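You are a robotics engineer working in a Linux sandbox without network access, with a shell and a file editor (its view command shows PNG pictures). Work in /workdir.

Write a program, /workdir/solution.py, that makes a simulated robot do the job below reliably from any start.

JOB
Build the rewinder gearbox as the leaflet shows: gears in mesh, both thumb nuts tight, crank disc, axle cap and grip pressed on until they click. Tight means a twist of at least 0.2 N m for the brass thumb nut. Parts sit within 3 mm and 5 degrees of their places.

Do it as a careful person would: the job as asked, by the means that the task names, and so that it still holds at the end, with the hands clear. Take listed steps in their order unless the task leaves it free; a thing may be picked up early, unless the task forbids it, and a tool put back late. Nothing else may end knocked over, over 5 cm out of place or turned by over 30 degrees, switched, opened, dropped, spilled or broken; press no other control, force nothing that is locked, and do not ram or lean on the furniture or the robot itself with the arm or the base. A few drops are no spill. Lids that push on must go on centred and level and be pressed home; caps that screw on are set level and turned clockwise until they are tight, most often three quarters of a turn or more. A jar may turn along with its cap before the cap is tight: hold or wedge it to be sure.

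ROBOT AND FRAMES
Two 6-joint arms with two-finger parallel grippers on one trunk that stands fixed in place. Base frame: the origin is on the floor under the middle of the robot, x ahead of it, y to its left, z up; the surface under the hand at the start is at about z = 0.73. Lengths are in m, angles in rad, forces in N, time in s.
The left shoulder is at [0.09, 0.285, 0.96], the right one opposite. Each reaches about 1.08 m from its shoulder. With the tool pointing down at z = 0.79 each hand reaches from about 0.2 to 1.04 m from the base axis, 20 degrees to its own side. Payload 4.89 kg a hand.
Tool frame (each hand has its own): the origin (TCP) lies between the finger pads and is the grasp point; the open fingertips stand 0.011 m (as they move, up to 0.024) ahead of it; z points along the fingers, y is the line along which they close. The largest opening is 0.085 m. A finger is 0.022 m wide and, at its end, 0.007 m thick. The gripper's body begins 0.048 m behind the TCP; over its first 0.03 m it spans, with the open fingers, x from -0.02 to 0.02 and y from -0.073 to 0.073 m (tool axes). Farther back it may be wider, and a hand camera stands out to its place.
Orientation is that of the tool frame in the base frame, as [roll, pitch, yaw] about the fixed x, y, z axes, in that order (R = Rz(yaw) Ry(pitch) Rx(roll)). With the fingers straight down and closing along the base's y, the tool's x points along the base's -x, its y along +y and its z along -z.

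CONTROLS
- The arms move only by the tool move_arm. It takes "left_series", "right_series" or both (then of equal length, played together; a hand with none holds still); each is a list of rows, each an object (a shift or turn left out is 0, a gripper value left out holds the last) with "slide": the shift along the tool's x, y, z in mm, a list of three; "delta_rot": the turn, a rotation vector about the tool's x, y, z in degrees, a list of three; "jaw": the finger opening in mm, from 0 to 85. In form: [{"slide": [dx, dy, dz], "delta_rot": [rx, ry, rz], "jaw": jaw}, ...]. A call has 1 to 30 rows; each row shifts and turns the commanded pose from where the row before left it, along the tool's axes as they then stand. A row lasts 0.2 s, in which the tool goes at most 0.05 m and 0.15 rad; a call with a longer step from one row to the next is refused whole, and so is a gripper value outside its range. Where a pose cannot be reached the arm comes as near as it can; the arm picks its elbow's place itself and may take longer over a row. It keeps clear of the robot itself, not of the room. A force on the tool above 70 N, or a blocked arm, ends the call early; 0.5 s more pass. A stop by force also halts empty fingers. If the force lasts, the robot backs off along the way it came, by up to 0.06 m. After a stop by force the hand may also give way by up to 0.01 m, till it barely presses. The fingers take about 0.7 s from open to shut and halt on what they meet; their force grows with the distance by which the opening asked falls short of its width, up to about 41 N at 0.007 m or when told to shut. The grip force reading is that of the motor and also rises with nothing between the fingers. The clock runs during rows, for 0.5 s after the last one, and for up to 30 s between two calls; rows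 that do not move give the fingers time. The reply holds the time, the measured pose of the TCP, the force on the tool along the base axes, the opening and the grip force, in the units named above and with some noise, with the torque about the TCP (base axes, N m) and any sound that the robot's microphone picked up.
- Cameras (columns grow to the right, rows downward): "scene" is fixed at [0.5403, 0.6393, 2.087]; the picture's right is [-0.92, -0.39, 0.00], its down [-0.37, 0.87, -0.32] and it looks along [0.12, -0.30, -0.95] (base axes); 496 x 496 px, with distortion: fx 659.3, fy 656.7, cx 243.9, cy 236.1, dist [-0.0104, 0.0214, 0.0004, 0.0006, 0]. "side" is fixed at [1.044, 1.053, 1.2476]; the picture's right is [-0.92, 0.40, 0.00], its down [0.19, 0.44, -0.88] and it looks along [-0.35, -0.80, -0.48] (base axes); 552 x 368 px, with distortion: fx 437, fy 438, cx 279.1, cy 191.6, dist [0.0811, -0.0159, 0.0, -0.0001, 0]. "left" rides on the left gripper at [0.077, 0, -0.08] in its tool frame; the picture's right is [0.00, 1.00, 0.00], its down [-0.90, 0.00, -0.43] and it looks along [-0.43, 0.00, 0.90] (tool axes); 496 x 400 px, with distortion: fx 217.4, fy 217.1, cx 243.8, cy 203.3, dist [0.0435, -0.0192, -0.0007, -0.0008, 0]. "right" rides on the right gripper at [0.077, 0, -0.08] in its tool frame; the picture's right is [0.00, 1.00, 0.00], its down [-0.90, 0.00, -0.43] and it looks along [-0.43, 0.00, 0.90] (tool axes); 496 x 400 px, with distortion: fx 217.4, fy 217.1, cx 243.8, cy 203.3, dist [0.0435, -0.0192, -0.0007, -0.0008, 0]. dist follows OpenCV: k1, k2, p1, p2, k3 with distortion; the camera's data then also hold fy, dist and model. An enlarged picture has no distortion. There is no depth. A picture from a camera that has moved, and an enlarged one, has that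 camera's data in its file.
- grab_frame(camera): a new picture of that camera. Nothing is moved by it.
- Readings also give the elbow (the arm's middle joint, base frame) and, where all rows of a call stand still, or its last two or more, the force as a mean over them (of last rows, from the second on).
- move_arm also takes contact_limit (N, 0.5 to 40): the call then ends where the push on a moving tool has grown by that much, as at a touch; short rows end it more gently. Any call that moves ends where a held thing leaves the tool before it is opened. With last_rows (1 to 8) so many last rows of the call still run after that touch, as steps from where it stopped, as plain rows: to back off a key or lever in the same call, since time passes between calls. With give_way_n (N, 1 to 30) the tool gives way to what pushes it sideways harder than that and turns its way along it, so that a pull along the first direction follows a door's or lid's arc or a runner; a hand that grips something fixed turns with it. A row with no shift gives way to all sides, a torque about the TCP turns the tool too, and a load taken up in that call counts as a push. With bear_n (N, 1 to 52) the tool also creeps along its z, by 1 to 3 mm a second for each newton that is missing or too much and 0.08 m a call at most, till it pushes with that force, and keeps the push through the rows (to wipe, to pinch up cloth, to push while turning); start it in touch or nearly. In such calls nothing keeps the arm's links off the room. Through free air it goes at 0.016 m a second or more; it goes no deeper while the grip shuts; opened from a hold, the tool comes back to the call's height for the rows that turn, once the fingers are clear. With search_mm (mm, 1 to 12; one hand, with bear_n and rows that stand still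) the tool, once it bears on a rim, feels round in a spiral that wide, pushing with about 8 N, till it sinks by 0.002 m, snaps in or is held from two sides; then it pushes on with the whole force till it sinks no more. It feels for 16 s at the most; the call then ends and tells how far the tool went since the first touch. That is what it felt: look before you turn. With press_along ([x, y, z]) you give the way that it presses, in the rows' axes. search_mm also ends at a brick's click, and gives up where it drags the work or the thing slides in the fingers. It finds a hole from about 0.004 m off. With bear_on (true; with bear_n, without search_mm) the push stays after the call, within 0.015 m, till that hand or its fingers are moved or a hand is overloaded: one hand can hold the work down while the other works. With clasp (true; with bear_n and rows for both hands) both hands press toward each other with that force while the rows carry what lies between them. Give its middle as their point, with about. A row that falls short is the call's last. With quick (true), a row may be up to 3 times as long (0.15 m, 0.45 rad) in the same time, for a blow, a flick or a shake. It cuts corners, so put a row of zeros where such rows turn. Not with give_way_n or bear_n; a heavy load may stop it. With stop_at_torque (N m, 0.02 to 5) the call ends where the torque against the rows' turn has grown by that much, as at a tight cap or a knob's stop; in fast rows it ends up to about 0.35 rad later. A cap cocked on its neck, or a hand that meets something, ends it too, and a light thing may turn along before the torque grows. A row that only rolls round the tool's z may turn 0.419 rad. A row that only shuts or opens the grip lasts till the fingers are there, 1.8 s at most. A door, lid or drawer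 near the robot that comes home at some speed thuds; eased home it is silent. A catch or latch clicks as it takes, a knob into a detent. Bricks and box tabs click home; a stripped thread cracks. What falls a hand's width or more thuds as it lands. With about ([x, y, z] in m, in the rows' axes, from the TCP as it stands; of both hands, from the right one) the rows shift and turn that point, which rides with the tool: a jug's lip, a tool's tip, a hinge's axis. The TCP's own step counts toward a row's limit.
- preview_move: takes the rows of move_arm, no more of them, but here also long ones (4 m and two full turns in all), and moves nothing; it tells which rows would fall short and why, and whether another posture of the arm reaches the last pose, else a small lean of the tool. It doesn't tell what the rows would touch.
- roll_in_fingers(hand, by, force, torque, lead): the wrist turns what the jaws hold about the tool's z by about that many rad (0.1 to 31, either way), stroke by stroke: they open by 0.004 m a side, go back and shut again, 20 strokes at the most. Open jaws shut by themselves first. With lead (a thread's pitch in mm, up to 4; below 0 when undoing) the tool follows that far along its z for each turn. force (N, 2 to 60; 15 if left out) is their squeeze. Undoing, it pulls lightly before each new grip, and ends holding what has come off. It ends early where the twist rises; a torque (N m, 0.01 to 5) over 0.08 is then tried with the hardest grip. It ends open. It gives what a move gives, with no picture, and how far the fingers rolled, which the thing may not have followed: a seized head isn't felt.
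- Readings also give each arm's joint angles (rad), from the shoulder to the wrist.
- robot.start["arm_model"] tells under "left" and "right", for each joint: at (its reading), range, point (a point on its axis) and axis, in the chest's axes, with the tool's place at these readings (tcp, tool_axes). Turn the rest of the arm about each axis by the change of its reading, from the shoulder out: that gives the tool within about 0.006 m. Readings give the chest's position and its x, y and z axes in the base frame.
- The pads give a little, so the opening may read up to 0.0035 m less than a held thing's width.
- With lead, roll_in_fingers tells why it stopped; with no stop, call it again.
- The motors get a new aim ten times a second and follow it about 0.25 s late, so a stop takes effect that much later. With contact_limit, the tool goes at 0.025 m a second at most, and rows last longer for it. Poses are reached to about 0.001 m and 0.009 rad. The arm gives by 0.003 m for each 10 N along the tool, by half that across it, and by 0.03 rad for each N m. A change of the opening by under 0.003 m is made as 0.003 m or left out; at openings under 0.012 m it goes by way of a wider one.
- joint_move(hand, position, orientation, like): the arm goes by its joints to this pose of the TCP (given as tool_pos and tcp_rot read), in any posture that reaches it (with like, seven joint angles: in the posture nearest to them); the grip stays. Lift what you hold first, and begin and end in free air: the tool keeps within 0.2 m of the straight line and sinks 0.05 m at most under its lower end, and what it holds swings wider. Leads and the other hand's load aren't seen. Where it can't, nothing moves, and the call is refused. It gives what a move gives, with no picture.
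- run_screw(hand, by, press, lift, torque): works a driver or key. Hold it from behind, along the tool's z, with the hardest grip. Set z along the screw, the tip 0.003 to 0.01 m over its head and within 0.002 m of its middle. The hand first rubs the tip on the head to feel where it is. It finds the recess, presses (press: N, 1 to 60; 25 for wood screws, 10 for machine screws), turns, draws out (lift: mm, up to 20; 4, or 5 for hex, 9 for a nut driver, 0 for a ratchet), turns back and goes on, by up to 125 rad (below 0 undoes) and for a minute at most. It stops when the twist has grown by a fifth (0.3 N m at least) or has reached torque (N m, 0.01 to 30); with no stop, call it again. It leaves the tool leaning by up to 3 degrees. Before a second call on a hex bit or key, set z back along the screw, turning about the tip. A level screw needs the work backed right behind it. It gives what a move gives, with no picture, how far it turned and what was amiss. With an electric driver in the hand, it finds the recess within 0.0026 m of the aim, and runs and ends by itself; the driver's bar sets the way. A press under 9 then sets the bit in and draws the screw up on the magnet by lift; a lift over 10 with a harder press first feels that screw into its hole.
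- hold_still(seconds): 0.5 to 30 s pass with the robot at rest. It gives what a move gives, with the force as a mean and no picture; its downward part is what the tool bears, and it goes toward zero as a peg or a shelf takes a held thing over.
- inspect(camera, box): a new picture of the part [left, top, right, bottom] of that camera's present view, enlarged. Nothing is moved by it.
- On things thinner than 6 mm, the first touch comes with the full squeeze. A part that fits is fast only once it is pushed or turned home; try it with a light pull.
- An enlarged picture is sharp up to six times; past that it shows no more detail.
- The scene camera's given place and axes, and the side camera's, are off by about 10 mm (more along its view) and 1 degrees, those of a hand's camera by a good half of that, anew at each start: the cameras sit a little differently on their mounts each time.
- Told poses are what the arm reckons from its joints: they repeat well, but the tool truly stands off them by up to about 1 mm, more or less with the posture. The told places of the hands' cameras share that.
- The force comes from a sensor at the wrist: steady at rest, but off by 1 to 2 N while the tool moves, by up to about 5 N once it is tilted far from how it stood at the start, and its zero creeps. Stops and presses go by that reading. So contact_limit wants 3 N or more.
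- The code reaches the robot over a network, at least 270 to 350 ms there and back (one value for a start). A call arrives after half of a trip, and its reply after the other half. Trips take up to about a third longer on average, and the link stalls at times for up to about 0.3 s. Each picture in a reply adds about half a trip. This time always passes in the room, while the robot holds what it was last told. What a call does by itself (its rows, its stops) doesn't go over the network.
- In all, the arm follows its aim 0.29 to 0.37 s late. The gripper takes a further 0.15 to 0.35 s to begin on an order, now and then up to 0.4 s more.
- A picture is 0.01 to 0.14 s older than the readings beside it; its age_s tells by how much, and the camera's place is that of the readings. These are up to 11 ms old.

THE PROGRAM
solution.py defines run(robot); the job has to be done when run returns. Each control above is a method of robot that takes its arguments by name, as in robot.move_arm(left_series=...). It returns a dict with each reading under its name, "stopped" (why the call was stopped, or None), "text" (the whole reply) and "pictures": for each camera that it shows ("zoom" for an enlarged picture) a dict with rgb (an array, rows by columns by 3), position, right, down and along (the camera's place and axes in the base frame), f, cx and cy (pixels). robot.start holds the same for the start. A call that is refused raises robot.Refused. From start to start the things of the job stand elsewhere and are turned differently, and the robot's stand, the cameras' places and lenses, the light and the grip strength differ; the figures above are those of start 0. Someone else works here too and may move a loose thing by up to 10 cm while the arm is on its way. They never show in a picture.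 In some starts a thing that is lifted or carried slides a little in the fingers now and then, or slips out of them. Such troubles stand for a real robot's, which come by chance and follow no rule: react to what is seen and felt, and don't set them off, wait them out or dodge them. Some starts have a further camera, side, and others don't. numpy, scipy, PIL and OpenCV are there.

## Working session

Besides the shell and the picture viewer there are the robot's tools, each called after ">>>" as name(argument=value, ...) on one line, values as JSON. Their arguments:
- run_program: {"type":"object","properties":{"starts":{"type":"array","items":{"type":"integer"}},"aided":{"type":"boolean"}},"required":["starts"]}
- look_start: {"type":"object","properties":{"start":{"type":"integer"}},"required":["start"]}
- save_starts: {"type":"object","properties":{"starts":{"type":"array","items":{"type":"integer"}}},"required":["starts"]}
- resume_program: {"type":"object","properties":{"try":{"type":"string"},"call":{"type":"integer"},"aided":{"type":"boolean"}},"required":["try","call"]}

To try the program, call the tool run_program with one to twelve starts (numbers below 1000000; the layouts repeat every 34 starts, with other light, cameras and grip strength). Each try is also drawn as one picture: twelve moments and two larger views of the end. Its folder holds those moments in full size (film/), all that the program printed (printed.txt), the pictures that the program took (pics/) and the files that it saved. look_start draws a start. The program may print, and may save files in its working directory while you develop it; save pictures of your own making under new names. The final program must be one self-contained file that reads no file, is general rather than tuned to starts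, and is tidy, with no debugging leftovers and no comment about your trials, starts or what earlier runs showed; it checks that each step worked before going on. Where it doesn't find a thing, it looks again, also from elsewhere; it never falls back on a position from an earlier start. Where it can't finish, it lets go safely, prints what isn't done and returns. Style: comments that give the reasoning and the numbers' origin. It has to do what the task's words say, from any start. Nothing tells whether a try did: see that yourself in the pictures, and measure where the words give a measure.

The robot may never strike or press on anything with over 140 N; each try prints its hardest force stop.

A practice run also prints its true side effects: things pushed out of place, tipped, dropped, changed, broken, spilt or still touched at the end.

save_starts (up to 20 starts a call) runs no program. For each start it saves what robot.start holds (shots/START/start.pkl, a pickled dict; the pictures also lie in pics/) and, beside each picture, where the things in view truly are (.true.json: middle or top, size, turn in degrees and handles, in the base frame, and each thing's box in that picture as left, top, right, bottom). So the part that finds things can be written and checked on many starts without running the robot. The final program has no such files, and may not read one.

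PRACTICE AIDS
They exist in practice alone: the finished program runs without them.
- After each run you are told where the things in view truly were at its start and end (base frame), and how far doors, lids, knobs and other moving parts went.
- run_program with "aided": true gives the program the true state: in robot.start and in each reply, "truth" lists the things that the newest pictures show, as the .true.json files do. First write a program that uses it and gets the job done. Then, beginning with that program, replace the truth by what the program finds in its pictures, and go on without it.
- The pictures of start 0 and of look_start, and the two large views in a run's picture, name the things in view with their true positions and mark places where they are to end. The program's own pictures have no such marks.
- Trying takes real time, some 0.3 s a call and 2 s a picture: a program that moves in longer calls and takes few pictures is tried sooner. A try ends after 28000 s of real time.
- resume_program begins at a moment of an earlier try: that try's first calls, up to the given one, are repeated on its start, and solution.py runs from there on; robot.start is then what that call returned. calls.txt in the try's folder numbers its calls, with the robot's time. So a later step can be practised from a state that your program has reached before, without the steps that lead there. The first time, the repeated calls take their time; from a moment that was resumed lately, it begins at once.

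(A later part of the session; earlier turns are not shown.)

```bash
cd /workdir && cat src/90_builder.py
```

```text
# ---------------------------------------------------------------------------
# Building the gearbox
# ---------------------------------------------------------------------------

HOVER = 5 * MM     # a part's foot over the tip of its pin while it is lined up
SEATED = 2.5 * MM  # the job allows 3 mm; a gear that rests tooth on tooth is 6 mm high
TIGHT = 0.2        # N m, from the job's words
PITCH = 1.0        # mm, of the studs' M6 thread
TRIES = 6          # for each step

# The leaflet's steps in its order.
STEPS = (Seat(RED, PINS[0], foot=9, tip=55),
         Seat(SHORT, PINS[1], foot=9, tip=55),
         Seat(YELLOW, PINS[1], foot=18, tip=55),
         Seat(MEDIUM, PINS[2], foot=9, tip=55),
         Seat(GREEN, PINS[2], foot=27, tip=55),
         Seat(TALL, PINS[3], foot=9, tip=70),
         Seat(BLUE, PINS[3], foot=36, tip=70),
         *(Seat(PILLAR, x, foot=8, tip=62) for x in STUDS),
         Seat(BRIDGE, 0, foot=46, tip=70, mouth=62),
         *(Seat(NUT, x, foot=52, tip=62, stop=58) for x in STUDS),
         Seat(DISC, PINS[3], foot=53.5, tip=70, mouth=63, stop=55.5),
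         Seat(CAP, PINS[3], foot=63.5, tip=70, stop=65.5),
         Seat(GRIP, CRANK, foot=9.5, tip=28.5, stop=11, bearer=DISC))


class Builder(Handler):
    def track_crank(self):
        """The disc turns with the gears; its crank pin shows how far. Returns whether that was under 20 degrees."""
        disc = self.bench.built(DISC)
        views, weights = [self.close_look(disc, 6 * MM)], stiff((0.15, 0.15, 0.3), (0.1, 0.1, 30))
        ways = [disc.pose.R @ R for R in spins(5)]
        guess = search(views, DISC, ways, disc.middle, 0, disc.pose.p[2] + PLUS_MINUS * MM)[0]
        fit = best(refine(views, DISC, Pose(disc.pose.p, R), (1.5, 0.8, 0.5, 0.3), weights)
                   for R in (disc.pose.R, guess.R))
        before, disc.pose = disc.pose, levelled(Pose(disc.pose.p, fit.pose.R))
        return angle_between(before.R[:, 0], disc.pose.R[:, 0]) < 20 * DEG

    def line_up(self, seat):
        """Bring the load's foot over its pin, by what the camera shows of both. Returns the height to let go at."""
        bench, arm = self.bench, self.arm
        for _ in range(3):
            plan = plan_seating(bench, seat, self.load.pose, self.grasp.width)
            if not plan:
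                self.set_down()
                raise Trouble(f'no room to put the {seat.kind.name} on')
            _, seated, lift = plan
            # It may hang lower than it did, so it arrives 12 mm higher than it is lined up.
            upright = Pose(self.load.pose.p, swing(self.load.pose.axis, -UP) @ self.load.pose.R)
            self.travel(seated.shifted(UP * (seat.rise + HOVER + 12 * MM)) @ upright.inverse())
            if self.base_stands() and (seat.bearer is BASE or self.track_crank()):
                break
        else:
            raise Trouble('the base is not where it seemed')
        # Each move lands some 0.3 mm off by chance, so the corrections are averaged over three stations.
        for count, above in enumerate(np.array([8, 4, 0]) * MM, 1):
            part = self.measure_load()
            if not part or angle_between(self.load.pose.axis, -UP) > 6 * DEG:
                self.set_down()
                raise Trouble(f'the {seat.kind.name} has shifted in the fingers')
            goal = seat.pose(bench).shifted(UP * (seat.rise + HOVER + above))
            off = goal.p - part.p
            if np.linalg.norm(off[:2]) < 1.5 * MM:
                off[:2] /= count
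            # One view tells a lean to about a degree; less than that is left alone.
            righted = swing(part.axis, UP) if angle_between(part.axis, UP) > 2 * DEG else np.eye(3)
            spin = 0 if seat.kind.round else wrap(bearing(goal.R[:, 0]) - bearing(part.R[:, 0]))
            arm.move(arm.aim.turned(turn(UP * spin) @ righted, part.p).shifted(off), step=0.008)
        return lift

    def work_down(self, seat, bottom, lift):
        """Feel the lined-up load down its pin. bottom is the tool's height with the part home. Returns what is left."""
        arm, kind = self.arm, seat.kind
        free, pin = arm.force, seat.pose(self.bench).p

        def sink():
            arm.feel(UP * min(bottom + lift - 0.5 * MM - arm.aim.p[2], -0.5 * MM), TOUCH, 2 * MM)

        def left():
            return arm.pose.p[2] - bottom - lift - seat.rest

        sink()
        if arm.pose.p[2] - bottom > seat.entered:
            arm.play([arm.aim] * 2, bear_n=5, search_mm=4)
        for twist in (5, 5, -15, -5, 12.5):
            if left() < (1.5 * MM if kind is BRIDGE else SEATED) or arm.pose.p[2] - bottom > seat.entered:
                break
            if kind.teeth:
                # Tooth meets tooth: ease it and turn it by part of a tooth. The arm yields 0.15 mm to each newton.
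                eased = arm.aim.shifted(np.clip((arm.force - free) * (1, 1, 0) * 0.15 * MM, -MM, MM) + UP * 1.5 * MM)
                arm.move(eased, eased.turned(turn(UP * twist * DEG), pin))
                sink()
            elif kind is BRIDGE and twist > 0:
                # The studs are thicker below their thread. A degree of turn sweeps both holes over that shoulder.
                arm.play([arm.aim @ Pose(R=turn(UP * a * DEG / 2)) for a in (0, 0, 1, 2, 1, 0, -1, -2, -1, 0, 0)],
                         bear_n=5)
            else:
                arm.play([arm.aim] * 2, bear_n=8, search_mm=1.5)
        return left()

    def lower(self, seat):
        """Thread the load on its pin and take it down as far as it goes."""
        arm = self.arm
        for _ in range(2):
            lift = self.line_up(seat)
            hover = arm.aim.p[2]
            if self.work_down(seat, hover - seat.rise - HOVER, lift) < SEATED + 0.5 * MM:
                return
            # One that can't be drawn off again is let go on its pin; the look that follows tells how it sits.
            if arm.feel(UP * (hover + 8 * MM - arm.aim.p[2]), 1.5 * TOUCH) > HOVER + 8 * MM:
                return
        self.set_down()
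        raise Trouble(f'the {seat.kind.name} does not go on its pin')

    def put_on(self, seat):
        for _ in range(4):
            if self.load or in_reach(self.bench.base.pose, 4 * MM):
                break
            self.bring_base_near()
        if self.load and self.load.kind is not seat.kind:
            self.set_down()
        if not self.load:
            self.fetch(seat)
        self.arm.heard = ''
        self.lower(seat)
        self.bench.mounted[STEPS.index(seat):] = [Thing(seat.kind, self.in_hand()[0].pose, sure=False)]
        if seat.kind is NUT:
            # Half a turn takes up the thread while the nut is still held square.
            self.load, centred_tool = None, self.arm.aim
            self.arm.roll(np.pi, PITCH, TIGHT)
            self.arm.move(centred_tool)
        else:
            self.let_go(8 * MM)
        self.back_out()

    def inspect_seat(self, seat):
        """The pose in which a close look finds the part on its pin, or None if two looks from two sides don't."""
        bench, kind, rays = self.bench, seat.kind, [UP]
        # The pin holds the part in place, but the crank pin can swing aside.
        swing_mm = 0.2 if seat.bearer is BASE else 2
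        for _ in range(2):
            self.travel(self.eye.viewpoint(bench, bench.mounted[-1], rays))
            if not self.base_stands():
                self.travel(self.eye.viewpoint(bench, bench.mounted[-1], rays))
            pose = seat.pose(bench)
            span = np.vstack([pose(kind.corners), pose(kind.corners + UP * seat.rise / 2)])
            views = [self.eye.zoom(span, 5 * MM, self.screens(bench.mounted[-1]))]
            rays.append(views[0].camera.p - pose.p)
            ways = [pose.R @ R for R in (spins(10) if kind is DISC else [np.eye(3)])]
            guess = search(views, kind, ways, pose(kind.middle), 2 * int(swing_mm) * MM,
                           pose.p[2] + np.array([-2 * MM, seat.rise]))[0]
            fit = best(refine(views, kind, start, (1.5, 0.8, 0.5, 0.3), stiff((0.2, swing_mm, 9), (1, 1, 9), pose.R))
                       for coarse in (guess, pose.shifted(UP * seat.rest / 2)) for start in phases(kind, coarse))
            if fit.share > 0.45 and fit.colour > 0.1:
                return fit.pose
        return None

    def is_on(self, seat, within):
        """Look whether the part is on its pin, at most within over its seat. One that has stuck counts as loose."""
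        bench, kind, home = self.bench, seat.kind, seat.pose(self.bench)
        # Till the look has told, the hand keeps clear of where the part was last, or else of its seat.
        if len(bench.mounted) == STEPS.index(seat):
            on_pin = [t for t in bench.loose if t.kind is kind and np.linalg.norm((t.pose.p - home.p)[:2]) < 5 * MM]
            bench.loose = [t for t in bench.loose if t not in on_pin]
            bench.mounted.append(on_pin[0] if on_pin else Thing(kind, home))
        bench.mounted[-1].sure = False
        pose = self.inspect_seat(seat)
        bench.mounted.pop()
        if not pose:
            return False
        bench.loose = [t for t in bench.loose if t.kind is not kind or (t.sure and not self.over_base(t.middle))]
        if seat.bearer is DISC:
            disc = bench.built(DISC)
            disc.pose = Pose(disc.pose.p, turn(UP * bearing(pose.p - disc.pose.p)))
        home = seat.pose(bench)
        height = (pose(kind.corners) - home(kind.corners))[:, 2].max()
        if height > seat.rest + SEATED:
            bench.loose.append(Thing(kind, pose))
            return False
        home = home.shifted(UP * (within if height <= within + SEATED else seat.rest))
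        bench.mounted.append(Thing(kind, levelled(Pose(home.p, pose.R)) if kind is DISC else home))
        return height <= within + SEATED

    def reach_over(self, seat, height, opening, gap):
        """Bring the upright hand over the mounted part. Returns the tool's pose with the fingertips at height on it.

        The tips are those at the gap to which the fingers will shut.
        """
        bench, part = self.bench, self.bench.mounted[-1]
        for _ in range(3):
            tools = [Pose(seat.pose(bench).p + UP * (height + fingertip(gap)), pointing(bearing(part.pose.R[:, 0]) + a))
                     for a in np.arange(0, 360, 15) * DEG]
            tools = [tool for tool in tools if Posture(tool.shifted(UP * 20 * MM)).possible(0.002)]
            if not tools:
                raise Trouble(f'the {seat.kind.name} is out of reach')
            # The camera sees most of the base when the fingers close across it.
            tool = max(tools, key=lambda t: min(bench.room(t.shifted(UP * 3 * MM), opening) / MM, 1.5)
                       + abs(t.R[:, 1] @ bench.base.pose.R[:, 1]) - 0.1 * Posture(t).roll ** 2)
            self.travel(tool.shifted(UP * 20 * MM), opening)
            before = seat.pose(bench)
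            if self.base_stands():
                tool = tool.shifted(seat.pose(bench).p - before.p)
                self.arm.move(tool.shifted(UP * 15 * MM))
                return tool
        raise Trouble('the base is not where it seemed')

    def twist_home(self):
        """Shut on the nut and turn on. Returns the highest torque that it stood.

        The pads slip at 0.2 to 0.4 N m, by how they lie on the nut's 16 facets, so they go over a whole one.
        """
        arm, torques = self.arm, []
        free, opening = arm.moment[2], arm.opening
        arm.set_jaw(0)
        while len(torques) < 9 and (len(torques) < 2 or TIGHT / 3 < max(torques) < 2 * TIGHT):
            arm.play([arm.aim @ Pose(R=turn(UP * 3 * DEG))])
            torques.append(arm.moment[2] - free)
        arm.set_jaw(opening)
        return max(torques)

    def tighten(self, seat):
        """Run the nut down, some six turns, and make it tight with a quarter to spare."""
        arm, width = self.arm, NUT.holds[0, 0]
        # The fingertips stay 5.5 mm over the bridge, since each call follows the thread down by up to 3 mm.
        tool = self.reach_over(seat, 5.5 * MM, width + 12 * MM, width)
        if arm.feel(tool.p - arm.aim.p, TOUCH) > MM:
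            raise Trouble('the fingers do not get round the thumb nut')
        torque = 0
        for _ in range(5):
            arm.roll(31 if torque < TIGHT / 2 else 3, PITCH, 1.5 * TIGHT)
            arm.move(tool, jaw=width + 12 * MM)
            torque = max(torque, self.twist_home())
            if torque > 1.25 * TIGHT:
                return
        if torque < TIGHT:
            raise Trouble('the thumb nut does not get tight')

    def press(self, seat):
        """Push the part home with the fingertips, a little harder each time, till it is heard to snap in."""
        arm = self.arm
        # On the disc the fingers stand either side of the axle; a push fit takes 45 N at the most.
        top, gap = (DISC.drums[0, 4], 18 * MM) if seat.kind is DISC else (seat.kind.height, 0.0)
        tool = self.reach_over(seat, top, gap, gap)
        if arm.feel(tool.p - UP * 2 * MM - arm.aim.p, TOUCH, 2 * MM) > seat.rest + 7 * MM:
            raise Trouble(f'the fingers do not get to the {seat.kind.name}')
        for force in (12, 20, 28, 36, 44, 52):
            arm.play([arm.aim] * 8, bear_n=force)
            if 'snap' in arm.heard or 'click' in arm.heard:
                break
        else:
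            raise Trouble(f'the {seat.kind.name} did not click')
        part = self.bench.mounted[-1]
        part.pose = Pose(seat.pose(self.bench).p, part.pose.R)
        # The push bends open fingers in, so that they count as holding the disc till they are opened wider.
        arm.play([arm.aim.shifted(UP * z * MM) for z in (2, 4, 4, 4, 8)], jaw=1.4 * gap)

    def step(self, seat):
        """One try at a step of the leaflet. After a setback, a look tells how far the step has got."""
        if self.load or not (self.setbacks and self.is_on(seat, seat.rest)):
            self.put_on(seat)
            if not self.is_on(seat, seat.rest):
                raise Trouble(f'the {seat.kind.name} is not on its seat')
        if seat.kind is NUT:
            self.tighten(seat)
            self.back_out()
            if not self.is_on(seat, 0.0):
                raise Trouble('the thumb nut is not down on the bridge')
        elif seat.rest:
            self.press(seat)
            self.back_out()

    def recover(self):
        """After a trouble: feel whether the load is still there, and get the hand into free air."""
        arm = self.arm
        arm.rest()
        # Fingers that have lost a part shut on nothing, or on its pin.
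        if self.load and abs(arm.opening - self.grasp.shut) > 3 * MM:
            self.note_fall(self.let_go(8 * MM))
        elif not self.load:
            arm.set_jaw(min(arm.opening + 8 * MM, OPEN))
        if self.bench and self.room(arm.aim, arm.opening) < 10 * MM:
            self.back_out()

    def persist(self, action, *arguments):
        """Try till it works. Returns None, or the last trouble."""
        self.setbacks, trouble = 0, None
        for _ in range(TRIES):
            try:
                if trouble:
                    self.recover()
                action(*arguments)
                return None
            except (Trouble, self.robot.Refused) as error:
                self.setbacks, trouble = self.setbacks + 1, error
        return trouble

    def withdraw(self):
        """Leave the hand empty and clear. A part that finds no place is lowered by feel where it is."""
        if self.load and self.setbacks < 2:
            self.set_down()
        elif self.load:
            self.arm.feel(UP * (self.bench.table - self.underside(self.arm.aim)), TOUCH)
            self.let_go(12 * MM)
            self.back_out()
        if self.bench:
            self.travel(HUB)


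def run(robot):
    builder = Builder(robot)
    trouble, left = builder.persist(builder.survey) or builder.persist(builder.take_stock), list(STEPS)
    while left and not trouble:
        trouble = builder.persist(builder.step, left[0])
        if not trouble:
            del left[0]
    if trouble:
        builder.persist(builder.recover)
        print(f'Stopped: {trouble}. Not done: ' + ', '.join(seat.kind.name for seat in left) + '.')
    if builder.persist(builder.withdraw):
        print('The hand could not be drawn clear.')
    elif not trouble:
        print('The gearbox is built.')
```

```bash
cd /workdir && cat src/70_worker.py
```

```text
# ---------------------------------------------------------------------------
# Getting about, and keeping track of the parts
# ---------------------------------------------------------------------------

# Both hands out of the scene camera's sight of the board, and a high place from which all is in reach.
RIGHT_PARK = np.array([0.33, -0.25, 1.2])
LEFT_PARKS = (Pose((0.25, 0.75, 1.05), pointing(0.7)), Pose((0.25, 0.12, 1.15), pointing(-0.7)))
HUB = Pose((0.58, 0.42, 1.02), pointing(0))
# The hand's turn and lean, and the base's place in the tool's frame (mm), for measuring the camera's mount.
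MOUNT_LOOKS = ((0, 0, (0, 0, 180)), (0, 0, (50, 110, 130)), (0, 0, (50, -110, 130)), (0, -.4, (0, 0, 140)),
               (-1.3, 0, (-40, 0, 130)), (-1.3, .3, (60, 0, 150)), (-2.6, 0, (70, 0, 130)), (-2.6, -.4, (0, 0, 130)),
               (0, .3, (0, 0, 150)), (1.3, 0, (70, 0, 130)), (2.6, 0, (30, 90, 130)), (2.6, -.4, (30, -70, 130)))
# The board and the table around it, in squares (middle, half side) of the board's frame.
PATCHES = [((x, y), (0.125, 0.125)) for x in (-0.375, -0.125, 0.125, 0.375) for y in (-0.2, 0.05)]


def levelled(pose, z=None):
    return Pose((*pose.p[:2], pose.p[2] if z is None else z), turn(UP * bearing(pose.R[:, 0])))


def family(kind):
    """The kinds that the scene camera can mistake for this one."""
    return (SHORT, MEDIUM, TALL) if kind.tint == 'white' else (kind,)


class Surveyor:
    """Moves the left hand clear of all that is known, and finds things with the two cameras."""

    def __init__(self, robot):
        self.robot = robot
        self.arm = Arm(robot, 'left')
        self.eye = Eye(robot, self.arm)
        self.bench = None
        self.scene_error = Pose()     # takes the scene camera from its told pose to its true one
        self.load = None              # the part in the hand; its pose is in the tool's frame
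        self.empty = []               # (tint, place) where a close look showed nothing

    def room(self, tool, opening):
        room = self.bench.room(tool, opening)
        if self.load:
            room = min(room, self.bench.gaps((tool @ self.load.pose)(self.load.kind.skin)).min())
        return room

    def underside(self, tool):
        fingers = tool(finger_ends(self.arm.opening, self.arm.opening))[:, 2].min()
        return min(fingers, lowest(self.load.kind, tool @ self.load.pose)) if self.load else fingers

    def is_clear(self, route, openings, spare):
        """A way must keep spare from everything, less only near its ends.

        It also passes over the tallest loose part (38 mm), since one may have been moved unseen.
        """
        start, goal = self.arm.aim, route[-1]
        path = [pose for a, b in zip([start] + route, route) for pose in blend(a, b, 12 * MM, 0.1)]
        for pose in path:
            climbs = [self.underside(end) - MM + 0.6 * np.linalg.norm((pose.p - end.p)[:2]) for end in (start, goal)]
            if not Posture(pose).possible(-0.002) or self.underside(pose) < min(self.bench.top + 43 * MM, *climbs):
                return False
        for opening in openings:
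            ends = [(end, self.room(end, opening)) for end in (start, goal)]
            for pose in path:
                need = min(spare, *(room - MM + 0.15 * np.linalg.norm(pose.p - end.p) for end, room in ends))
                if self.room(pose, opening) < need:
                    return False
        return True

    def travel(self, goal, jaw=None):
        """Go by the lowest way that is clear, so that a part that slips out does not fall far.

        Where no way has 12 mm to spare, 4 mm will do at a pace at which the arm hardly cuts corners.
        """
        start = self.arm.aim
        routes = [[goal]]
        for height in self.bench.top + np.array([0.07, 0.095, 0.125, 0.16, 0.22]):
            rise = [max(height - pose.p[2], 0) for pose in (start, goal)]
            for lift in (lambda tool, by: tool.shifted(UP * by), backed):
                routes.append([within_reach(lift(start, rise[0])), within_reach(lift(goal, rise[1])), goal])
        routes += [[route[0], HUB, *route[1:]] for route in routes[3:]]
        for (spare, step), route in itertools.product(((12, 25 if self.load else 40), (4, 10)), routes):
            if self.is_clear(route, {self.arm.opening, jaw or self.arm.opening}, spare * MM):
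                return self.arm.go(*route, jaw=jaw, step=step * MM)
        raise Trouble('no clear way')

    def scene_views(self):
        """The whole picture of the scene camera, and 16 enlarged tiles that overlap a little."""
        side = self.robot.start['pictures']['scene']['rgb'].shape[0]
        corners = np.linspace(0, side - side // 4 - 6, 4)
        boxes = [[0, 0, side, side]] + [[x, y, x + side // 4 + 6, y + side // 4 + 6] for x in corners for y in corners]
        pictures = [self.robot.inspect(camera='scene', box=box)['pictures']['zoom'] for box in boxes]
        gains = table_gains(pictures[0]['rgb'])
        views = [view_of(picture, gains) for picture in pictures]
        for view in views:
            view.camera = self.scene_error @ view.told
        return views[0], views[1:]

    def mosaic(self, tiles, board):
        for tile in tiles:
            tile.camera = self.scene_error @ tile.told
        return from_above(tiles, board((0, -0.05, BOARD.height)), (0.54, 0.32), 0.6 * MM, bearing(board.R[:, 0]))

    def survey(self):
        """Find the board and the base, take the cameras' errors out, and note where the parts seem to be."""
        right = Arm(self.robot, 'right')
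        right.play([Pose(p, right.aim.R) for p in np.linspace(right.aim.p, RIGHT_PARK, 16)[1:]])
        for park in LEFT_PARKS:
            self.arm.go(park)
            self.scene_error = Pose()
            whole, tiles = self.scene_views()
            seen = find_board(whole, tiles)
            if not seen:
                continue
            board = levelled(seen, TABLE_HEIGHT)
            self.scene_error = board @ seen.inverse()
            for guess in find_long(self.mosaic(tiles, board), BASE, board, 0)[:2]:
                self.bench = Bench(board, guess.pose)
                if self.measure_mount():
                    change = levelled(self.bench.base.pose) @ guess.pose.inverse()
                    self.scene_error = change @ self.scene_error
                    self.bench.board.pose = change @ board
                    return self.note_parts([(self.mosaic(tiles, self.bench.board.pose), PATCHES)], LOOSE_KINDS)
            self.arm.go(HUB)
        raise Trouble('the base was not found')

    def measure_mount(self):
        """Look at the base from all round. Gives its pose and the error of the camera's mount."""
        bench, looks = self.bench, []
        bench.base.sure = False
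        self.eye.mount = Pose()
        self.arm.go(HUB)
        self.eye.balance(bench.board.pose)
        for turned, lean, stand in MOUNT_LOOKS:
            base = bench.base.pose
            point = base(UP * 18 * MM)
            heading, outward = Posture(Pose(point, DOWNWARD)).azimuth, level(bearing(point - SHOULDER) + np.pi / 2)
            axes = (turn(-outward * more) @ leaning(heading + turned, lean) for more in np.arange(0, 1, 0.05))
            tools = (Pose(point - R @ stand * MM, R) for R in axes)
            tool = next((t for t in tools if Posture(t).possible(0.005) and bench.room(t, OPEN) > 15 * MM), None)
            if not tool:
                continue
            self.travel(tool, OPEN)
            view = self.eye.zoom(base(BASE.corners), 10 * MM if looks else 30 * MM)
            guess = search([view], BASE, [turn(UP * a * DEG) @ base.R for a in (-2, 0, 2)], base(BASE.middle),
                           20 * MM if looks else 45 * MM, base.p[2] + PLUS_MINUS * 12 * MM)[0]
            fit = refine([view], BASE, guess, (5, 3, 2, 1.2, 0.7, 0.4, 0.3), stiff((50, 50, 20), (1, 1, 9)))
            if fit.share > 0.4:
                looks.append((view, edge_matches(view, BASE, fit.pose, 0.4 * MM, 1.5 * MM)))
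                self.eye.mount, bench.base.pose, error = fit_mount(looks, self.eye.mount,
                                                                   base if looks[1:] else fit.pose)
        if len(looks) < 5 or error > 0.5 * MM:
            return False
        bench.base.pose = levelled(right_way_round([view for view, _ in looks], BASE, bench.base.pose))
        bench.base.sure = True
        return True

    def missing(self, kind):
        """How many of the kind's family are neither mounted, nor in the hand, nor seen from close by."""
        known = [t for t in [*self.bench.loose, *self.bench.mounted, self.load] if t and t.sure]
        return sum(k.count - sum(t.kind is k for t in known) for k in family(kind))

    def is_new(self, kind, middle):
        """Whether a sighting is not of a known thing, of the leaflet's drawings or of a place found empty."""
        bench = self.bench
        others = [t for t in bench.loose + bench.mounted if t.kind.tint == kind.tint or t.sure and t in bench.loose]
        return (bench.board.pose.local(middle)[1] < LEAFLET_FOOT.p[1] + 13 * MM
                and all(t.kind.distance(t.pose.local(middle)) > (3 if t.kind.tint != kind.tint else 7) * MM
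                        for t in others)
                and all(tint != kind.tint or np.linalg.norm((place - middle)[:2]) > 12 * MM
                        for tint, place in self.empty))

    def note_parts(self, looks, kinds, on_base=False):
        """Put the likeliest places of the missing parts on the bench. A look is a view and its patches."""
        bench, board = self.bench, self.bench.board.pose
        for kind in kinds:
            wanted = self.missing(kind) - sum(not t.sure and t.kind in family(kind) for t in bench.loose)
            found = []
            for view, patches in looks if wanted > 0 else ():
                if kind is BRIDGE:
                    found += [(fit.score, fit.pose) for fit in find_long(view, BRIDGE, board, 9 * MM)]
                else:
                    found += sightings(view, kind, board, patches)
            for _, pose in sorted(found, key=lambda f: -f[0]):
                middle = pose(kind.middle)
                if wanted and self.is_new(kind, middle) and (on_base or not self.over_base(middle)):
                    bench.loose.append(Thing(kind, pose, sure=False))
                    wanted -= 1

    def over_base(self, point, margin=0.0):
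        return (np.abs(self.bench.base.pose.local(point)[:2]) < BASE.boxes[0, 2:4] + margin).all()

    def screens(self, thing, distance=0.1):
        return [t for t in self.bench.near(thing.middle, distance) if t is not thing and t.sure] + self.in_hand()

    def in_hand(self):
        return [Thing(self.load.kind, self.arm.aim @ self.load.pose)] if self.load else []

    def close_look(self, thing, margin):
        return self.eye.zoom(thing.pose(thing.kind.corners), margin, self.screens(thing))

    def examine(self, thing):
        """Look at a loose part from two sides, or three. It ends sure, or is struck off the bench."""
        bench, views = self.bench, []
        thing.sure = False
        kinds = [k for k in family(thing.kind) if k is thing.kind or all(t.kind is not k for t in bench.mounted)]
        floor = (bench.table - 3 * MM, bench.top + (60 if self.over_base(thing.middle, 15 * MM) else 11) * MM)

        def possible(kind, pose):
            """Whether it is sunk in nothing by over 3.3 mm. Depth in the board is to count from its top."""
            skin = np.maximum(pose(kind.skin), (-np.inf, -np.inf, bench.table + BOARD.height / 2))
            return lowest(kind, pose) > bench.table - 3.3 * MM and bench.gaps(skin, skip=bench.loose).min() > -4.5 * MM

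        for _ in range(4):
            try:
                tool = self.eye.viewpoint(bench, thing, [view.camera.p - thing.middle for view in views])
            except Trouble:
                break
            self.travel(tool)
            views.append(self.close_look(thing, 22 * MM))
            if len(views) < 2:
                continue
            kind, fit = identify(views[-2:], kinds, thing.middle, 22 * MM, floor, possible)
            twins = [t for t in bench.loose + bench.mounted if t.sure and t.kind.tint == kind.tint
                     and np.linalg.norm(t.middle - fit.pose(kind.middle)) < 6 * MM]
            if twins or fit.colour < 0.1 or fit.share < 0.2:
                break
            # A part that is found far from where the views were aimed is cut off in them.
            framed = np.linalg.norm(fit.pose(kind.middle) - thing.middle) < 15 * MM
            # The bridge's long edges also fit when it is shifted along them; then its dot does not.
            marked = kind is not BRIDGE or dot_likeness(views[-2:], fit.pose, [BRIDGE_DOT]) > 0.3
            # The smallest part shows 90 mm of edge in two views; other things' edges can feign about 50.
            if fit.share > 0.42 and fit.length > 65 and framed and marked and possible(kind, fit.pose):
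                thing.kind, thing.pose, thing.sure, thing.views = kind, fit.pose, True, views[-2:]
                if kind is BRIDGE and lowest(BRIDGE, fit.pose) > bench.top + 6 * MM:
                    bench.rests = bench.rests or [Thing(RESTS, fit.pose)]
                return
            thing.pose = fit.pose.shifted(fit.pose(kind.middle) - fit.pose(thing.kind.middle))
        bench.loose.remove(thing)
        self.empty.append((thing.kind.tint, thing.middle))

    def examine_all(self):
        while any(not t.sure for t in self.bench.loose):
            self.examine(min((t for t in self.bench.loose if not t.sure),
                             key=lambda t: np.linalg.norm(t.middle - self.arm.aim.p)))

    def looks_from_afar(self):
        self.travel(LEFT_PARKS[0])
        return [(self.mosaic(self.scene_views()[1], self.bench.board.pose), PATCHES)]

    def take_stock(self):
        """See all parts from close by before any is moved, so that the hand knows what to keep clear of."""
        self.examine_all()
        looks = None
        for _ in range(3):
            kinds = [kind for kind in LOOSE_KINDS if self.missing(kind) > 0]
            if kinds:
                looks = looks or self.looks_from_afar()
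                self.note_parts(looks, kinds)
                self.examine_all()

    def looks_from_above(self):
        """The hand's camera over each patch in turn; it sees what is hidden from the scene camera."""
        looks = []
        for middle, half in PATCHES:
            point = self.bench.board.pose((*middle, BOARD.height))
            heading, outward = Posture(Pose(point, DOWNWARD)).azimuth, level(bearing(point - SHOULDER) + np.pi / 2)
            tools = (Pose(point - R @ (0.06, 0, 0.2), R)
                     for R in (pointing(heading, -outward * lean) for lean in np.arange(0, 1, 0.1)))
            tool = next((t for t in tools if Posture(t).possible(0.01) and self.room(t, OPEN) > 15 * MM), None)
            if tool:
                self.travel(tool)
                looks.append((self.eye.zoom(point, 1.3 * half[0]), [(middle, half)]))
        return looks

    def locate(self, kind):
        """A loose part of this kind that has been seen from close by. Searches till there is one."""
        bench, looks = self.bench, None
        for take_looks in (None, self.looks_from_afar, None, None, self.looks_from_above, None, None):
            if take_looks:
                looks = take_looks()
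            if looks:
                self.note_parts(looks, [kind], on_base=True)
            self.examine_all()
            found = [t for t in bench.loose if t.kind is kind]
            if found:
                self.empty = []
                # One that has come to lie on the base goes first, since it is in the way of the other.
                return min(found, key=lambda t: (not self.over_base(t.middle),
                                                 t.tilt + np.linalg.norm(t.middle - SHOULDER)))
            if self.missing(kind) <= 0:
                # The family is complete without it, so one of the others was misjudged or has been moved.
                for thing in bench.loose:
                    thing.sure &= thing.kind not in family(kind)
        self.empty = []
        raise Trouble(f'the {kind.name} was not found')

    def base_views(self):
        """The gearbox in two or three enlarged pictures, as far as the camera has it in view."""
        bench, views = self.bench, []
        screens = [t for t in self.screens(bench.base) if t not in bench.mounted]
        for x in (-80, 0, 80):
            piece = bench.base.pose(np.array([(x + a, b, 8) for a in (-40, 40) for b in (-35, 35)]) * MM)
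            if self.eye.lens.covers(self.eye.pixels(self.arm.aim, piece)).sum() >= 2:
                views.append(self.eye.zoom(piece, 8 * MM, screens))
        return views

    def track_base(self):
        """Take the base's pose anew from where the hand is. Returns whether it was made out."""
        bench, views, shape = self.bench, self.base_views(), self.bench.gearbox()
        pose, weights = bench.base.pose, stiff((5, 5, 0.7), (0.15, 0.15, 3))
        fit = best(refine(views, shape, pose, wide + (0.8, 0.5, 0.3), weights) for wide in ((2.5, 1.5), ()))
        if views and fit.share < 0.55:
            guesses = search(views, shape, [turn(UP * a * DEG) @ pose.R for a in range(-12, 13, 2)], pose(shape.middle),
                             25 * MM, pose.p[2] + PLUS_MINUS * MM, keep=2)
            fit = best([fit] + [refine(views, shape, levelled(guess, pose.p[2]), (4, 2.5, 1.5, 0.8, 0.5, 0.3), weights)
                                for guess in guesses])
        # The long edges alone give a share of up to 0.5, so it takes more to believe that the base has moved.
        moved = np.linalg.norm(fit.pose(BASE.corners) - pose(BASE.corners), axis=1).max() > 2.5 * MM
        if fit.share < (0.55 if moved else 0.42):
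            return False
        bench.base_is_at(levelled(fit.pose))
        return True

    def find_base(self):
        """Track the base from two sides. If it has been moved far, the scene camera tells where to look."""
        bench, rays = self.bench, []
        last = bench.base.pose

        def places():
            yield last
            view, _ = self.looks_from_afar()[0]
            for fit in find_long(view, bench.gearbox(), bench.board.pose, 0)[:2]:
                yield levelled(fit.pose, last.p[2])

        try:
            for place, _ in ((place, side) for place in places() for side in range(2)):
                bench.base_is_at(place)
                self.travel(self.eye.viewpoint(bench, bench.base, rays[-1:]))
                rays.append(self.eye.camera(self.arm.aim).p - bench.base.middle)
                if self.track_base():
                    last = bench.base.pose
                    return
        finally:
            bench.base_is_at(last)
        raise Trouble('the base was not found')

    def base_stands(self):
        """Take the base's pose anew. Returns whether it was within 6 mm of where it was thought to be."""
        before = self.bench.base.pose
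        if not self.track_base():
            self.find_base()
            return False
        return np.linalg.norm(before(BASE.corners) - self.bench.base.pose(BASE.corners), axis=1).max() < 6 * MM
```

```bash
cd /workdir && cat src/80_handler.py; cat src/25_kit.py
```

```text
# ---------------------------------------------------------------------------
# Taking parts up and setting them down
# ---------------------------------------------------------------------------

TOUCH = 4.5        # N: over the 1 to 2 N that the force is off by in motion, under the 5 to 7 N that slide the base


class Handler(Surveyor):
    def __init__(self, robot):
        super().__init__(robot)
        self.grasp = None             # the grasp on the load
        self.setbacks = 0             # in the present step
        self.chance = np.random.default_rng(0)

    def whim(self):
        return 4 * self.setbacks * self.chance.random()

    def back_out(self):
        """Draw the hand back from between things. From the base it rises by feel, till it is over the pins."""
        arm = self.arm
        if angle_between(arm.aim.axis, -UP) > 10 * DEG or not self.over_base(arm.aim.p, 10 * MM):
            arm.move(backed(arm.aim, BACK_OFF), step=0.012)
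            return
        tallest = max(t.pose(t.kind.corners)[:, 2].max() for t in [self.bench.base, *self.bench.mounted])
        rise = tallest + 10 * MM - self.underside(arm.aim)
        if rise > 0 and arm.feel(UP * rise, TOUCH, 4 * MM) > 0:
            raise Trouble('the hand is caught on the gearbox')

    def trace_board(self, thing):
        """Where a part lies near the board's edge, the close views of it also tell just where the edge runs."""
        board = self.bench.board
        off_edge = np.abs(np.abs(board.pose.local(thing.middle)[:2]) - BOARD.boxes[0, 2:4]).min()
        if off_edge < thing.kind.extent + 25 * MM:
            for view in thing.views:
                view.screens = [s for s in view.screens if s[0] is not BOARD] + [(thing.kind, thing.pose)]
            fit = refine(thing.views, BOARD, board.pose, (4, 2.5, 1.5, 0.8), stiff((4, 4, 0.5), (0.01, 0.01, 0.2)), MM)
            if fit.share > 0.3:
                board.pose = levelled(fit.pose, board.pose.p[2])

    def pick(self, thing, grasp):
        """Take the part and lift it clear. A last look shows whether it is still there, and just where."""
        arm, kind = self.arm, thing.kind
        self.travel(backed(grasp.tool, BACK_OFF), grasp.opening)
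        view = self.close_look(thing, 6 * MM)
        fit = refine([view], kind, thing.pose, (1.5, 0.8, 0.5, 0.3), stiff((3, 3, 0.4), (0.1, 0.1, 3)))
        shift = (fit.pose(kind.middle) - thing.middle) * (1, 1, 0)
        if fit.share < 0.4 or np.linalg.norm(shift) > 2.5 * MM:
            thing.sure = False
            return False
        thing.pose = thing.pose.shifted(shift)
        short = arm.feel(grasp.tool.p + shift - arm.aim.p, TOUCH, 4 * MM)
        if short < 1.5 * MM:
            grasp.held = centred(kind, arm.pose.inverse() @ thing.pose)
            arm.set_jaw(0)
            # The pads give by up to 3.5 mm. A tube taken by its ends may swing round between them.
            if abs(arm.opening - grasp.width) < 4.5 * MM or (grasp.width not in kind.holds and arm.opening > 6 * MM):
                self.bench.loose.remove(thing)
                self.load, self.grasp, grasp.shut = Thing(kind, grasp.held), grasp, arm.opening
                lifted = arm.aim.shifted(UP * 25 * MM)
                if Posture(lifted).possible() and not self.over_base(thing.middle):
                    arm.move(lifted, step=0.012)
                else:
                    self.back_out()
                return True
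            arm.set_jaw(max(grasp.opening, arm.opening + 10 * MM))
        thing.sure = False
        self.setbacks += 1
        self.back_out()
        return False

    def let_go(self, play):
        """Open by play. Returns the part where it was let go."""
        thing = self.in_hand()[0]
        self.arm.set_jaw(min(self.grasp.shut + play, OPEN))
        self.load = None
        return thing

    def note_fall(self, thing):
        """A part that has left the hand is looked for first on the board below."""
        thing.pose = thing.pose.shifted(UP * (self.bench.top - lowest(thing.kind, thing.pose)))
        thing.sure = False
        self.bench.loose.append(thing)

    def set_down(self):
        """Put the load on a free place of the board, upright if the grasp allows."""
        tool = plan_set_down(self.bench, self.load.kind, self.load.pose, self.grasp.width, self.grasp.lean)
        if not tool:
            raise Trouble('no free place on the board')
        self.travel(tool.shifted(UP * 25 * MM))
        self.arm.feel(-UP * 26.5 * MM, TOUCH - 1, 2 * MM)
        self.note_fall(self.let_go(12 * MM))
        self.back_out()

    def restage(self, thing):
        """Move a part that lies, leans, is far off or is hemmed in; failing that, one that is in the way."""
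        bench = self.bench
        beside = sorted(set(bench.near(thing.middle, 0.06)) & set(bench.loose) - {thing},
                        key=lambda t: np.linalg.norm(t.middle - thing.middle))
        for part in [thing] + beside:
            def onward(grasp):
                held = centred(part.kind, grasp.tool.inverse() @ part.pose)
                return 0 if plan_set_down(bench, part.kind, held, grasp.width, grasp.lean, [part]) else None

            self.trace_board(part)
            grasp = plan_grasp(bench, part, False, onward, self.whim)
            if grasp:
                return self.pick(part, grasp) and self.set_down()
        thing.sure = False
        raise Trouble(f'no way to take the {thing.kind.name}')

    def fetch(self, seat):
        """Take the part for this seat along its axis, after setting it up for that if need be."""
        for _ in range(8):
            thing, plans = self.locate(seat.kind), {}

            def onward(grasp):
                held = grasp.tool.inverse() @ thing.pose
                key = (grasp.width, round(held.p[2] / MM)) if seat.kind.round else grasp
                if key not in plans:
                    plans[key] = plan_seating(self.bench.without([thing]), seat, held, grasp.width)
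                return plans[key] and plans[key][0]

            self.trace_board(thing)
            grasp = thing.tilt < 3 * DEG and plan_grasp(self.bench, thing, True, onward, self.whim)
            if not grasp:
                self.restage(thing)
            elif self.pick(thing, grasp):
                return
        raise Trouble(f'the {seat.kind.name} could not be taken')

    def measure_load(self):
        """Look how the load sits in the fingers. Returns its pose in the room, or None if it can't be made out.

        One view tells the part's bearing well but its distance poorly. So the fit is held to where
        the part was taken across the fingers, and is free along them, which is the way it slides.
        """
        kind = self.load.kind
        views = [self.eye.zoom(self.in_hand()[0].pose(kind.corners), 8 * MM)]
        tool = self.eye.tool_of(views[0])
        taken = tool @ self.grasp.held
        weights = stiff((0.35, 1.5, 4), (1, 2, 9), tool.R)
        fit = best(refine(views, kind, start, (1.5, 0.8, 0.5, 0.3), weights) for start in phases(kind, taken))
        if fit.share < 0.6:
            leans = [turn(tool.R[:, 1] * a * DEG) @ taken.R for a in range(-24, 25, 6)]
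            floor = lowest(kind, taken) + np.array([-16, 3]) * MM
            guesses = search(views, kind, leans, taken(kind.middle), MM, floor, keep=3)
            slid = best(refine(views, kind, start, stiffness=weights)
                        for guess in guesses for start in phases(kind, guess))
            # A small part fits about as well with a false lean, so this has to fit clearly better.
            if slid.share > fit.share + 0.08:
                fit = best([fit, slid])
        if fit.share < 0.35:
            return None
        # Unless it has clearly slid, it is at the point of the line of sight nearest to where it was taken.
        pose, moved = fit.pose, fit.pose(kind.middle) - taken(kind.middle)
        if np.linalg.norm(moved) < 1.8 * MM:
            sight = unit(pose(kind.middle) - views[0].camera.p)
            pose = pose.shifted(-sight * (sight @ moved))
        self.load.pose = tool.inverse() @ pose
        return pose

    def bring_base_near(self):
        """Slide the base a little if a stud is out of reach. It is taken across its middle, astride the pins."""
        bench, arm = self.bench, self.arm
        self.examine_all()
        self.find_base()
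        # It is to stay within 5 cm and 30 degrees of its place; it goes farther only if nothing else will do.
        movable = [t for t in bench.loose if t.kind is not BRIDGE]
        for farthest, cleared in itertools.product((45 * MM, 0.12), ([], movable)):
            bare, plans = bench.without(cleared), {}

            def onward(grasp):
                plans[grasp] = plan_shift(bare, grasp, farthest)
                return plans[grasp] and plans[grasp][0]

            grasp = plan_grasp(bare, bench.base, True, onward, self.whim)
            if grasp:
                break
        else:
            raise Trouble('the base is out of reach')
        start, goal = bench.base.pose, plans[grasp][1]
        if cleared:
            return self.restage(min(cleared, key=lambda t: min(
                BASE.distance(pose.local(t.pose(t.kind.skin))).min() for pose in (start, goal))))
        self.travel(backed(grasp.tool, BACK_OFF), OPEN)
        if arm.feel(grasp.tool.p - arm.aim.p, TOUCH, 4 * MM) > MM:
            raise Trouble('something is in the way beside the base')
        arm.set_jaw(0)
        if abs(arm.opening - grasp.width) < 4.5 * MM:
            arm.move(goal @ start.inverse() @ arm.aim, step=0.005)
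            bench.base_is_at(goal)
        arm.set_jaw(OPEN)
        self.back_out()
        self.find_base()


# ---------------------------------------------------------------------------
# The kit. Sizes (mm) were measured in enlarged pictures of the hand's camera.
# ---------------------------------------------------------------------------

class Kind(Shape):
    """A sort of part: its shape, how many there are, and where the pads may take it.

    holds: (size between the pads, and the heights between which it has that size).
    A reversible part is the same either way up; a round one has no front.
    """

    def __init__(self, name, tint, holds=(), count=1, reversible=False, round=True, **shape):
        super().__init__(tint, **shape)
        self.name, self.count, self.reversible, self.round = name, count, reversible, round
        self.holds = np.array(holds, float) * MM
        # The lean from which it safely falls back on its foot: 30 degrees short of tipping.
        foot = np.hypot(*self.corners[self.corners[:, 2] < MM, :2].T).max(initial=0)
        self.steadiness = max(np.arctan2(foot, self.height / 2) - 30 * DEG, 0)
        self.skin = np.vstack([self.corners, self.creases(6 * MM, False)[0]])


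def gear(tint, hub=(), pinion=True):
    """A wheel of 24 teeth under a pinion of 10, and on some a hub (radius, top)."""
    holds = [(51.4, 0.8, 7.3)] + ([(2 * r, 17, top) for r, top in hub] or [(22.7, 8, 15.5)])
    return Kind(f'{tint} gear', tint, holds, teeth=(24, 21.35, 25.7, 0.85, 7.2),
                drums=[(0, 0, 21.35, 0, 7.9), (0, 0, 7.3, 7.9, 17)] + [(0, 0, r, 17, top) for r, top in hub],
                rings=[(0, 0, 2.68, z) for z in (0, hub[0][1] if hub else 17)],
                bulk=[(0, 0, 11, 8, 15.5)] * pinion)


def tube(name, tint, radius, height, bore, count=1):
    return Kind(name, tint, [(2 * radius, 0, height)], count, reversible=True,
                drums=[(0, 0, radius, 0, height)], rings=[(0, 0, bore, 0), (0, 0, bore, height)])


def knob(name, tint, seam, shoulder):
    """A tube that a dome of 3 mm closes at the top. A seam shows where the bore ends."""
    return Kind(name, tint, [(13, 0, shoulder)], drums=[(0, 0, 6.5, 0, shoulder)],
                rings=[(0, 0, 2.7, 0), (0, 0, 6.5, seam)],
                bulk=[(0, 0, 5, shoulder, shoulder + 1.5), (0, 0, 3, shoulder, shoulder + 3)])


PINS = (-51.75, -17.25, 17.25, 51.75)     # along the base, from the red dot to the blue one
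PIN_TIPS = (55, 55, 55, 70)
STUDS = (-103.75, 103.75)
STUD_TIP = 62
CRANK = 17.5                              # the crank pin's distance from the disc's middle
BASE_DOTS = [(tint, (x, -30, 8)) for tint, x in zip(('red', 'yellow', 'green', 'blue'), PINS)]
BRIDGE_DOT = ('blue', (68.8, 0, 6))

BASE = Kind('base', 'grey', [(70, 2, 8)], round=False, boxes=[(0, 0, 118, 35, 3, 8)],
            drums=[(x, 0, 6.9, 8, 9) for x in PINS] + [(x, 0, 3, 8, STUD_TIP - 1.3) for x in STUDS]
            + [(x, 0, 2.5, 9, tip - 1) for x, tip in zip(PINS, PIN_TIPS)],
            rings=[(x, -30, 3.3, 8) for x in PINS], bulk=[(x, 0, 3, 0, 3) for x in STUDS])
BRIDGE = Kind('bridge', 'grey', [(28, 0, 6)], round=False, boxes=[(0, 0, 116, 14, 0, 6)],
              rings=[(x, 0, 3.25, 6) for x in STUDS] + [(x, 0, 2.7, 6) for x in PINS[:3]]
              + [(PINS[3], 0, 7.7, 6), (68.8, 0, 3.3, 6)])
RED, YELLOW, GREEN = gear('red', [(5.9, 36)]), gear('yellow', [(5.9, 27)]), gear('green')
BLUE = gear('blue', [(5.5, 27)], pinion=False)
SHORT, MEDIUM, TALL = (tube(f'{size} spacer', 'white', 7, height, 2.65)
                       for size, height in (('short', 9), ('medium', 18), ('tall', 27)))
PILLAR = tube('pillar', 'black', 8, 38, 3.27, count=2)
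NUT = Kind('thumb nut', 'brass', [(24.5, 3.5, 12.6)], count=2, drums=[(0, 0, 12.25, 3.5, 12.7)],
           rings=[(0, 0, 3.25, 13), (0, 0, 3.25, 0)], bulk=[(0, 0, 6, 0, 3.5)])
DISC = Kind('crank disc', 'orange', [(48, 0, 9)], round=False,
            drums=[(0, 0, 24, 0, 9), (CRANK, 0, 2.9, 9, 27.3)], rings=[(0, 0, 5.65, z) for z in (0, 9)])
CAP = knob('axle cap', 'red', 6.9, 10)
GRIP = knob('grip', 'purple', 19.6, 24)
# Large parts come first, so that a small one is not looked for on top of them.
# From afar the three spacers all look like the medium one.
LOOSE_KINDS = (BRIDGE, RED, YELLOW, GREEN, BLUE, DISC, NUT, PILLAR, GRIP, CAP, MEDIUM)

# The work place: a board 12 mm thick, the leaflet that leans away behind it, and the two
# rests that hold the bridge 9 mm over the board. The leaflet's frame is in the board's.
BOARD = Kind('board', 'tan', round=False, boxes=[(0, 0, 350, 150, 0, 12)])
LEAFLET = Kind('leaflet', 'white', boxes=[(0, 0, 215, 3, 0, 305)])
LEAFLET_FOOT = Pose((0, 0.172, 0), turn(-EX * 30 * DEG))
RESTS = Kind('bridge rests', 'grey', boxes=[(x, 0, 5, 21, -9, 0) for x in (-59, 59)])
TABLE_HEIGHT = 0.73
```

```bash
cd /workdir && ls runs/033_start83/ov | grep -i seat | tr '\n' ' '; echo; grep -n -i "bridge" runs/033_start83/log.txt | head -60
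```

```text
0127_seat.jpg 0149_seat.jpg 0174_seat.jpg 0197_seat.jpg 0238_seat.jpg 0262_seat.jpg 0286_seat.jpg 0307_seat.jpg 0332_seat.jpg 0357_seat.jpg 0364_seat.jpg 0394_seat.jpg 0401_seat.jpg 0424_seat.jpg 0447_seat.jpg 0476_seat.jpg 0500_seat.jpg 0531_seat.jpg 0554_seat.jpg 0590_seat.jpg 0640_seat.jpg 
9:73 143s examine bridge sure 0.83/0.84 [638.53 472.38 754.24] len 1458 tilt 0 low 21.2
137:332 659s === STEP 9 bridge state332
139:337 670s pick bridge True 0.89 shift [ 0.3  -0.07 -0.12] tilt 0 lean 0 w 28.0/28.0 [ 0.11 -0.   20.16]
145:349 687s lift 0 lower bridge 0.2
148:357 695s seat bridge True 0.71/0.78 [0.06 0.11 2.25] tilt 0.8
149:357 695s TROUBLE in step the bridge is not on its seat
152:364 702s seat bridge True 0.70/0.79 [0.08 0.21 2.42] tilt 0.7
155:369 715s pick bridge True 0.76 shift [ 0.01 -0.38 -0.13] tilt 1 lean 0 w 28.0/28.0 [ 0.57  0.   20.49]
163:386 772s lift 0 lower bridge 1.6
166:394 780s seat bridge True 0.72/0.86 [0.05 0.13 1.77] tilt 0.6
167:394 780s TROUBLE in step the bridge is not on its seat
170:401 787s seat bridge True 0.71/0.82 [0.06 0.15 1.92] tilt 0.6
173:406 800s pick bridge True 0.81 shift [-1.14 -1.45  0.11] tilt 1 lean 0 w 28.0/28.0 [ 0.12 -0.   19.96]
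179:417 813s lift 0 lower bridge 1.5
182:424 819s seat bridge True 0.74/0.84 [ 0.04 -0.08  1.49] tilt 0.1
```

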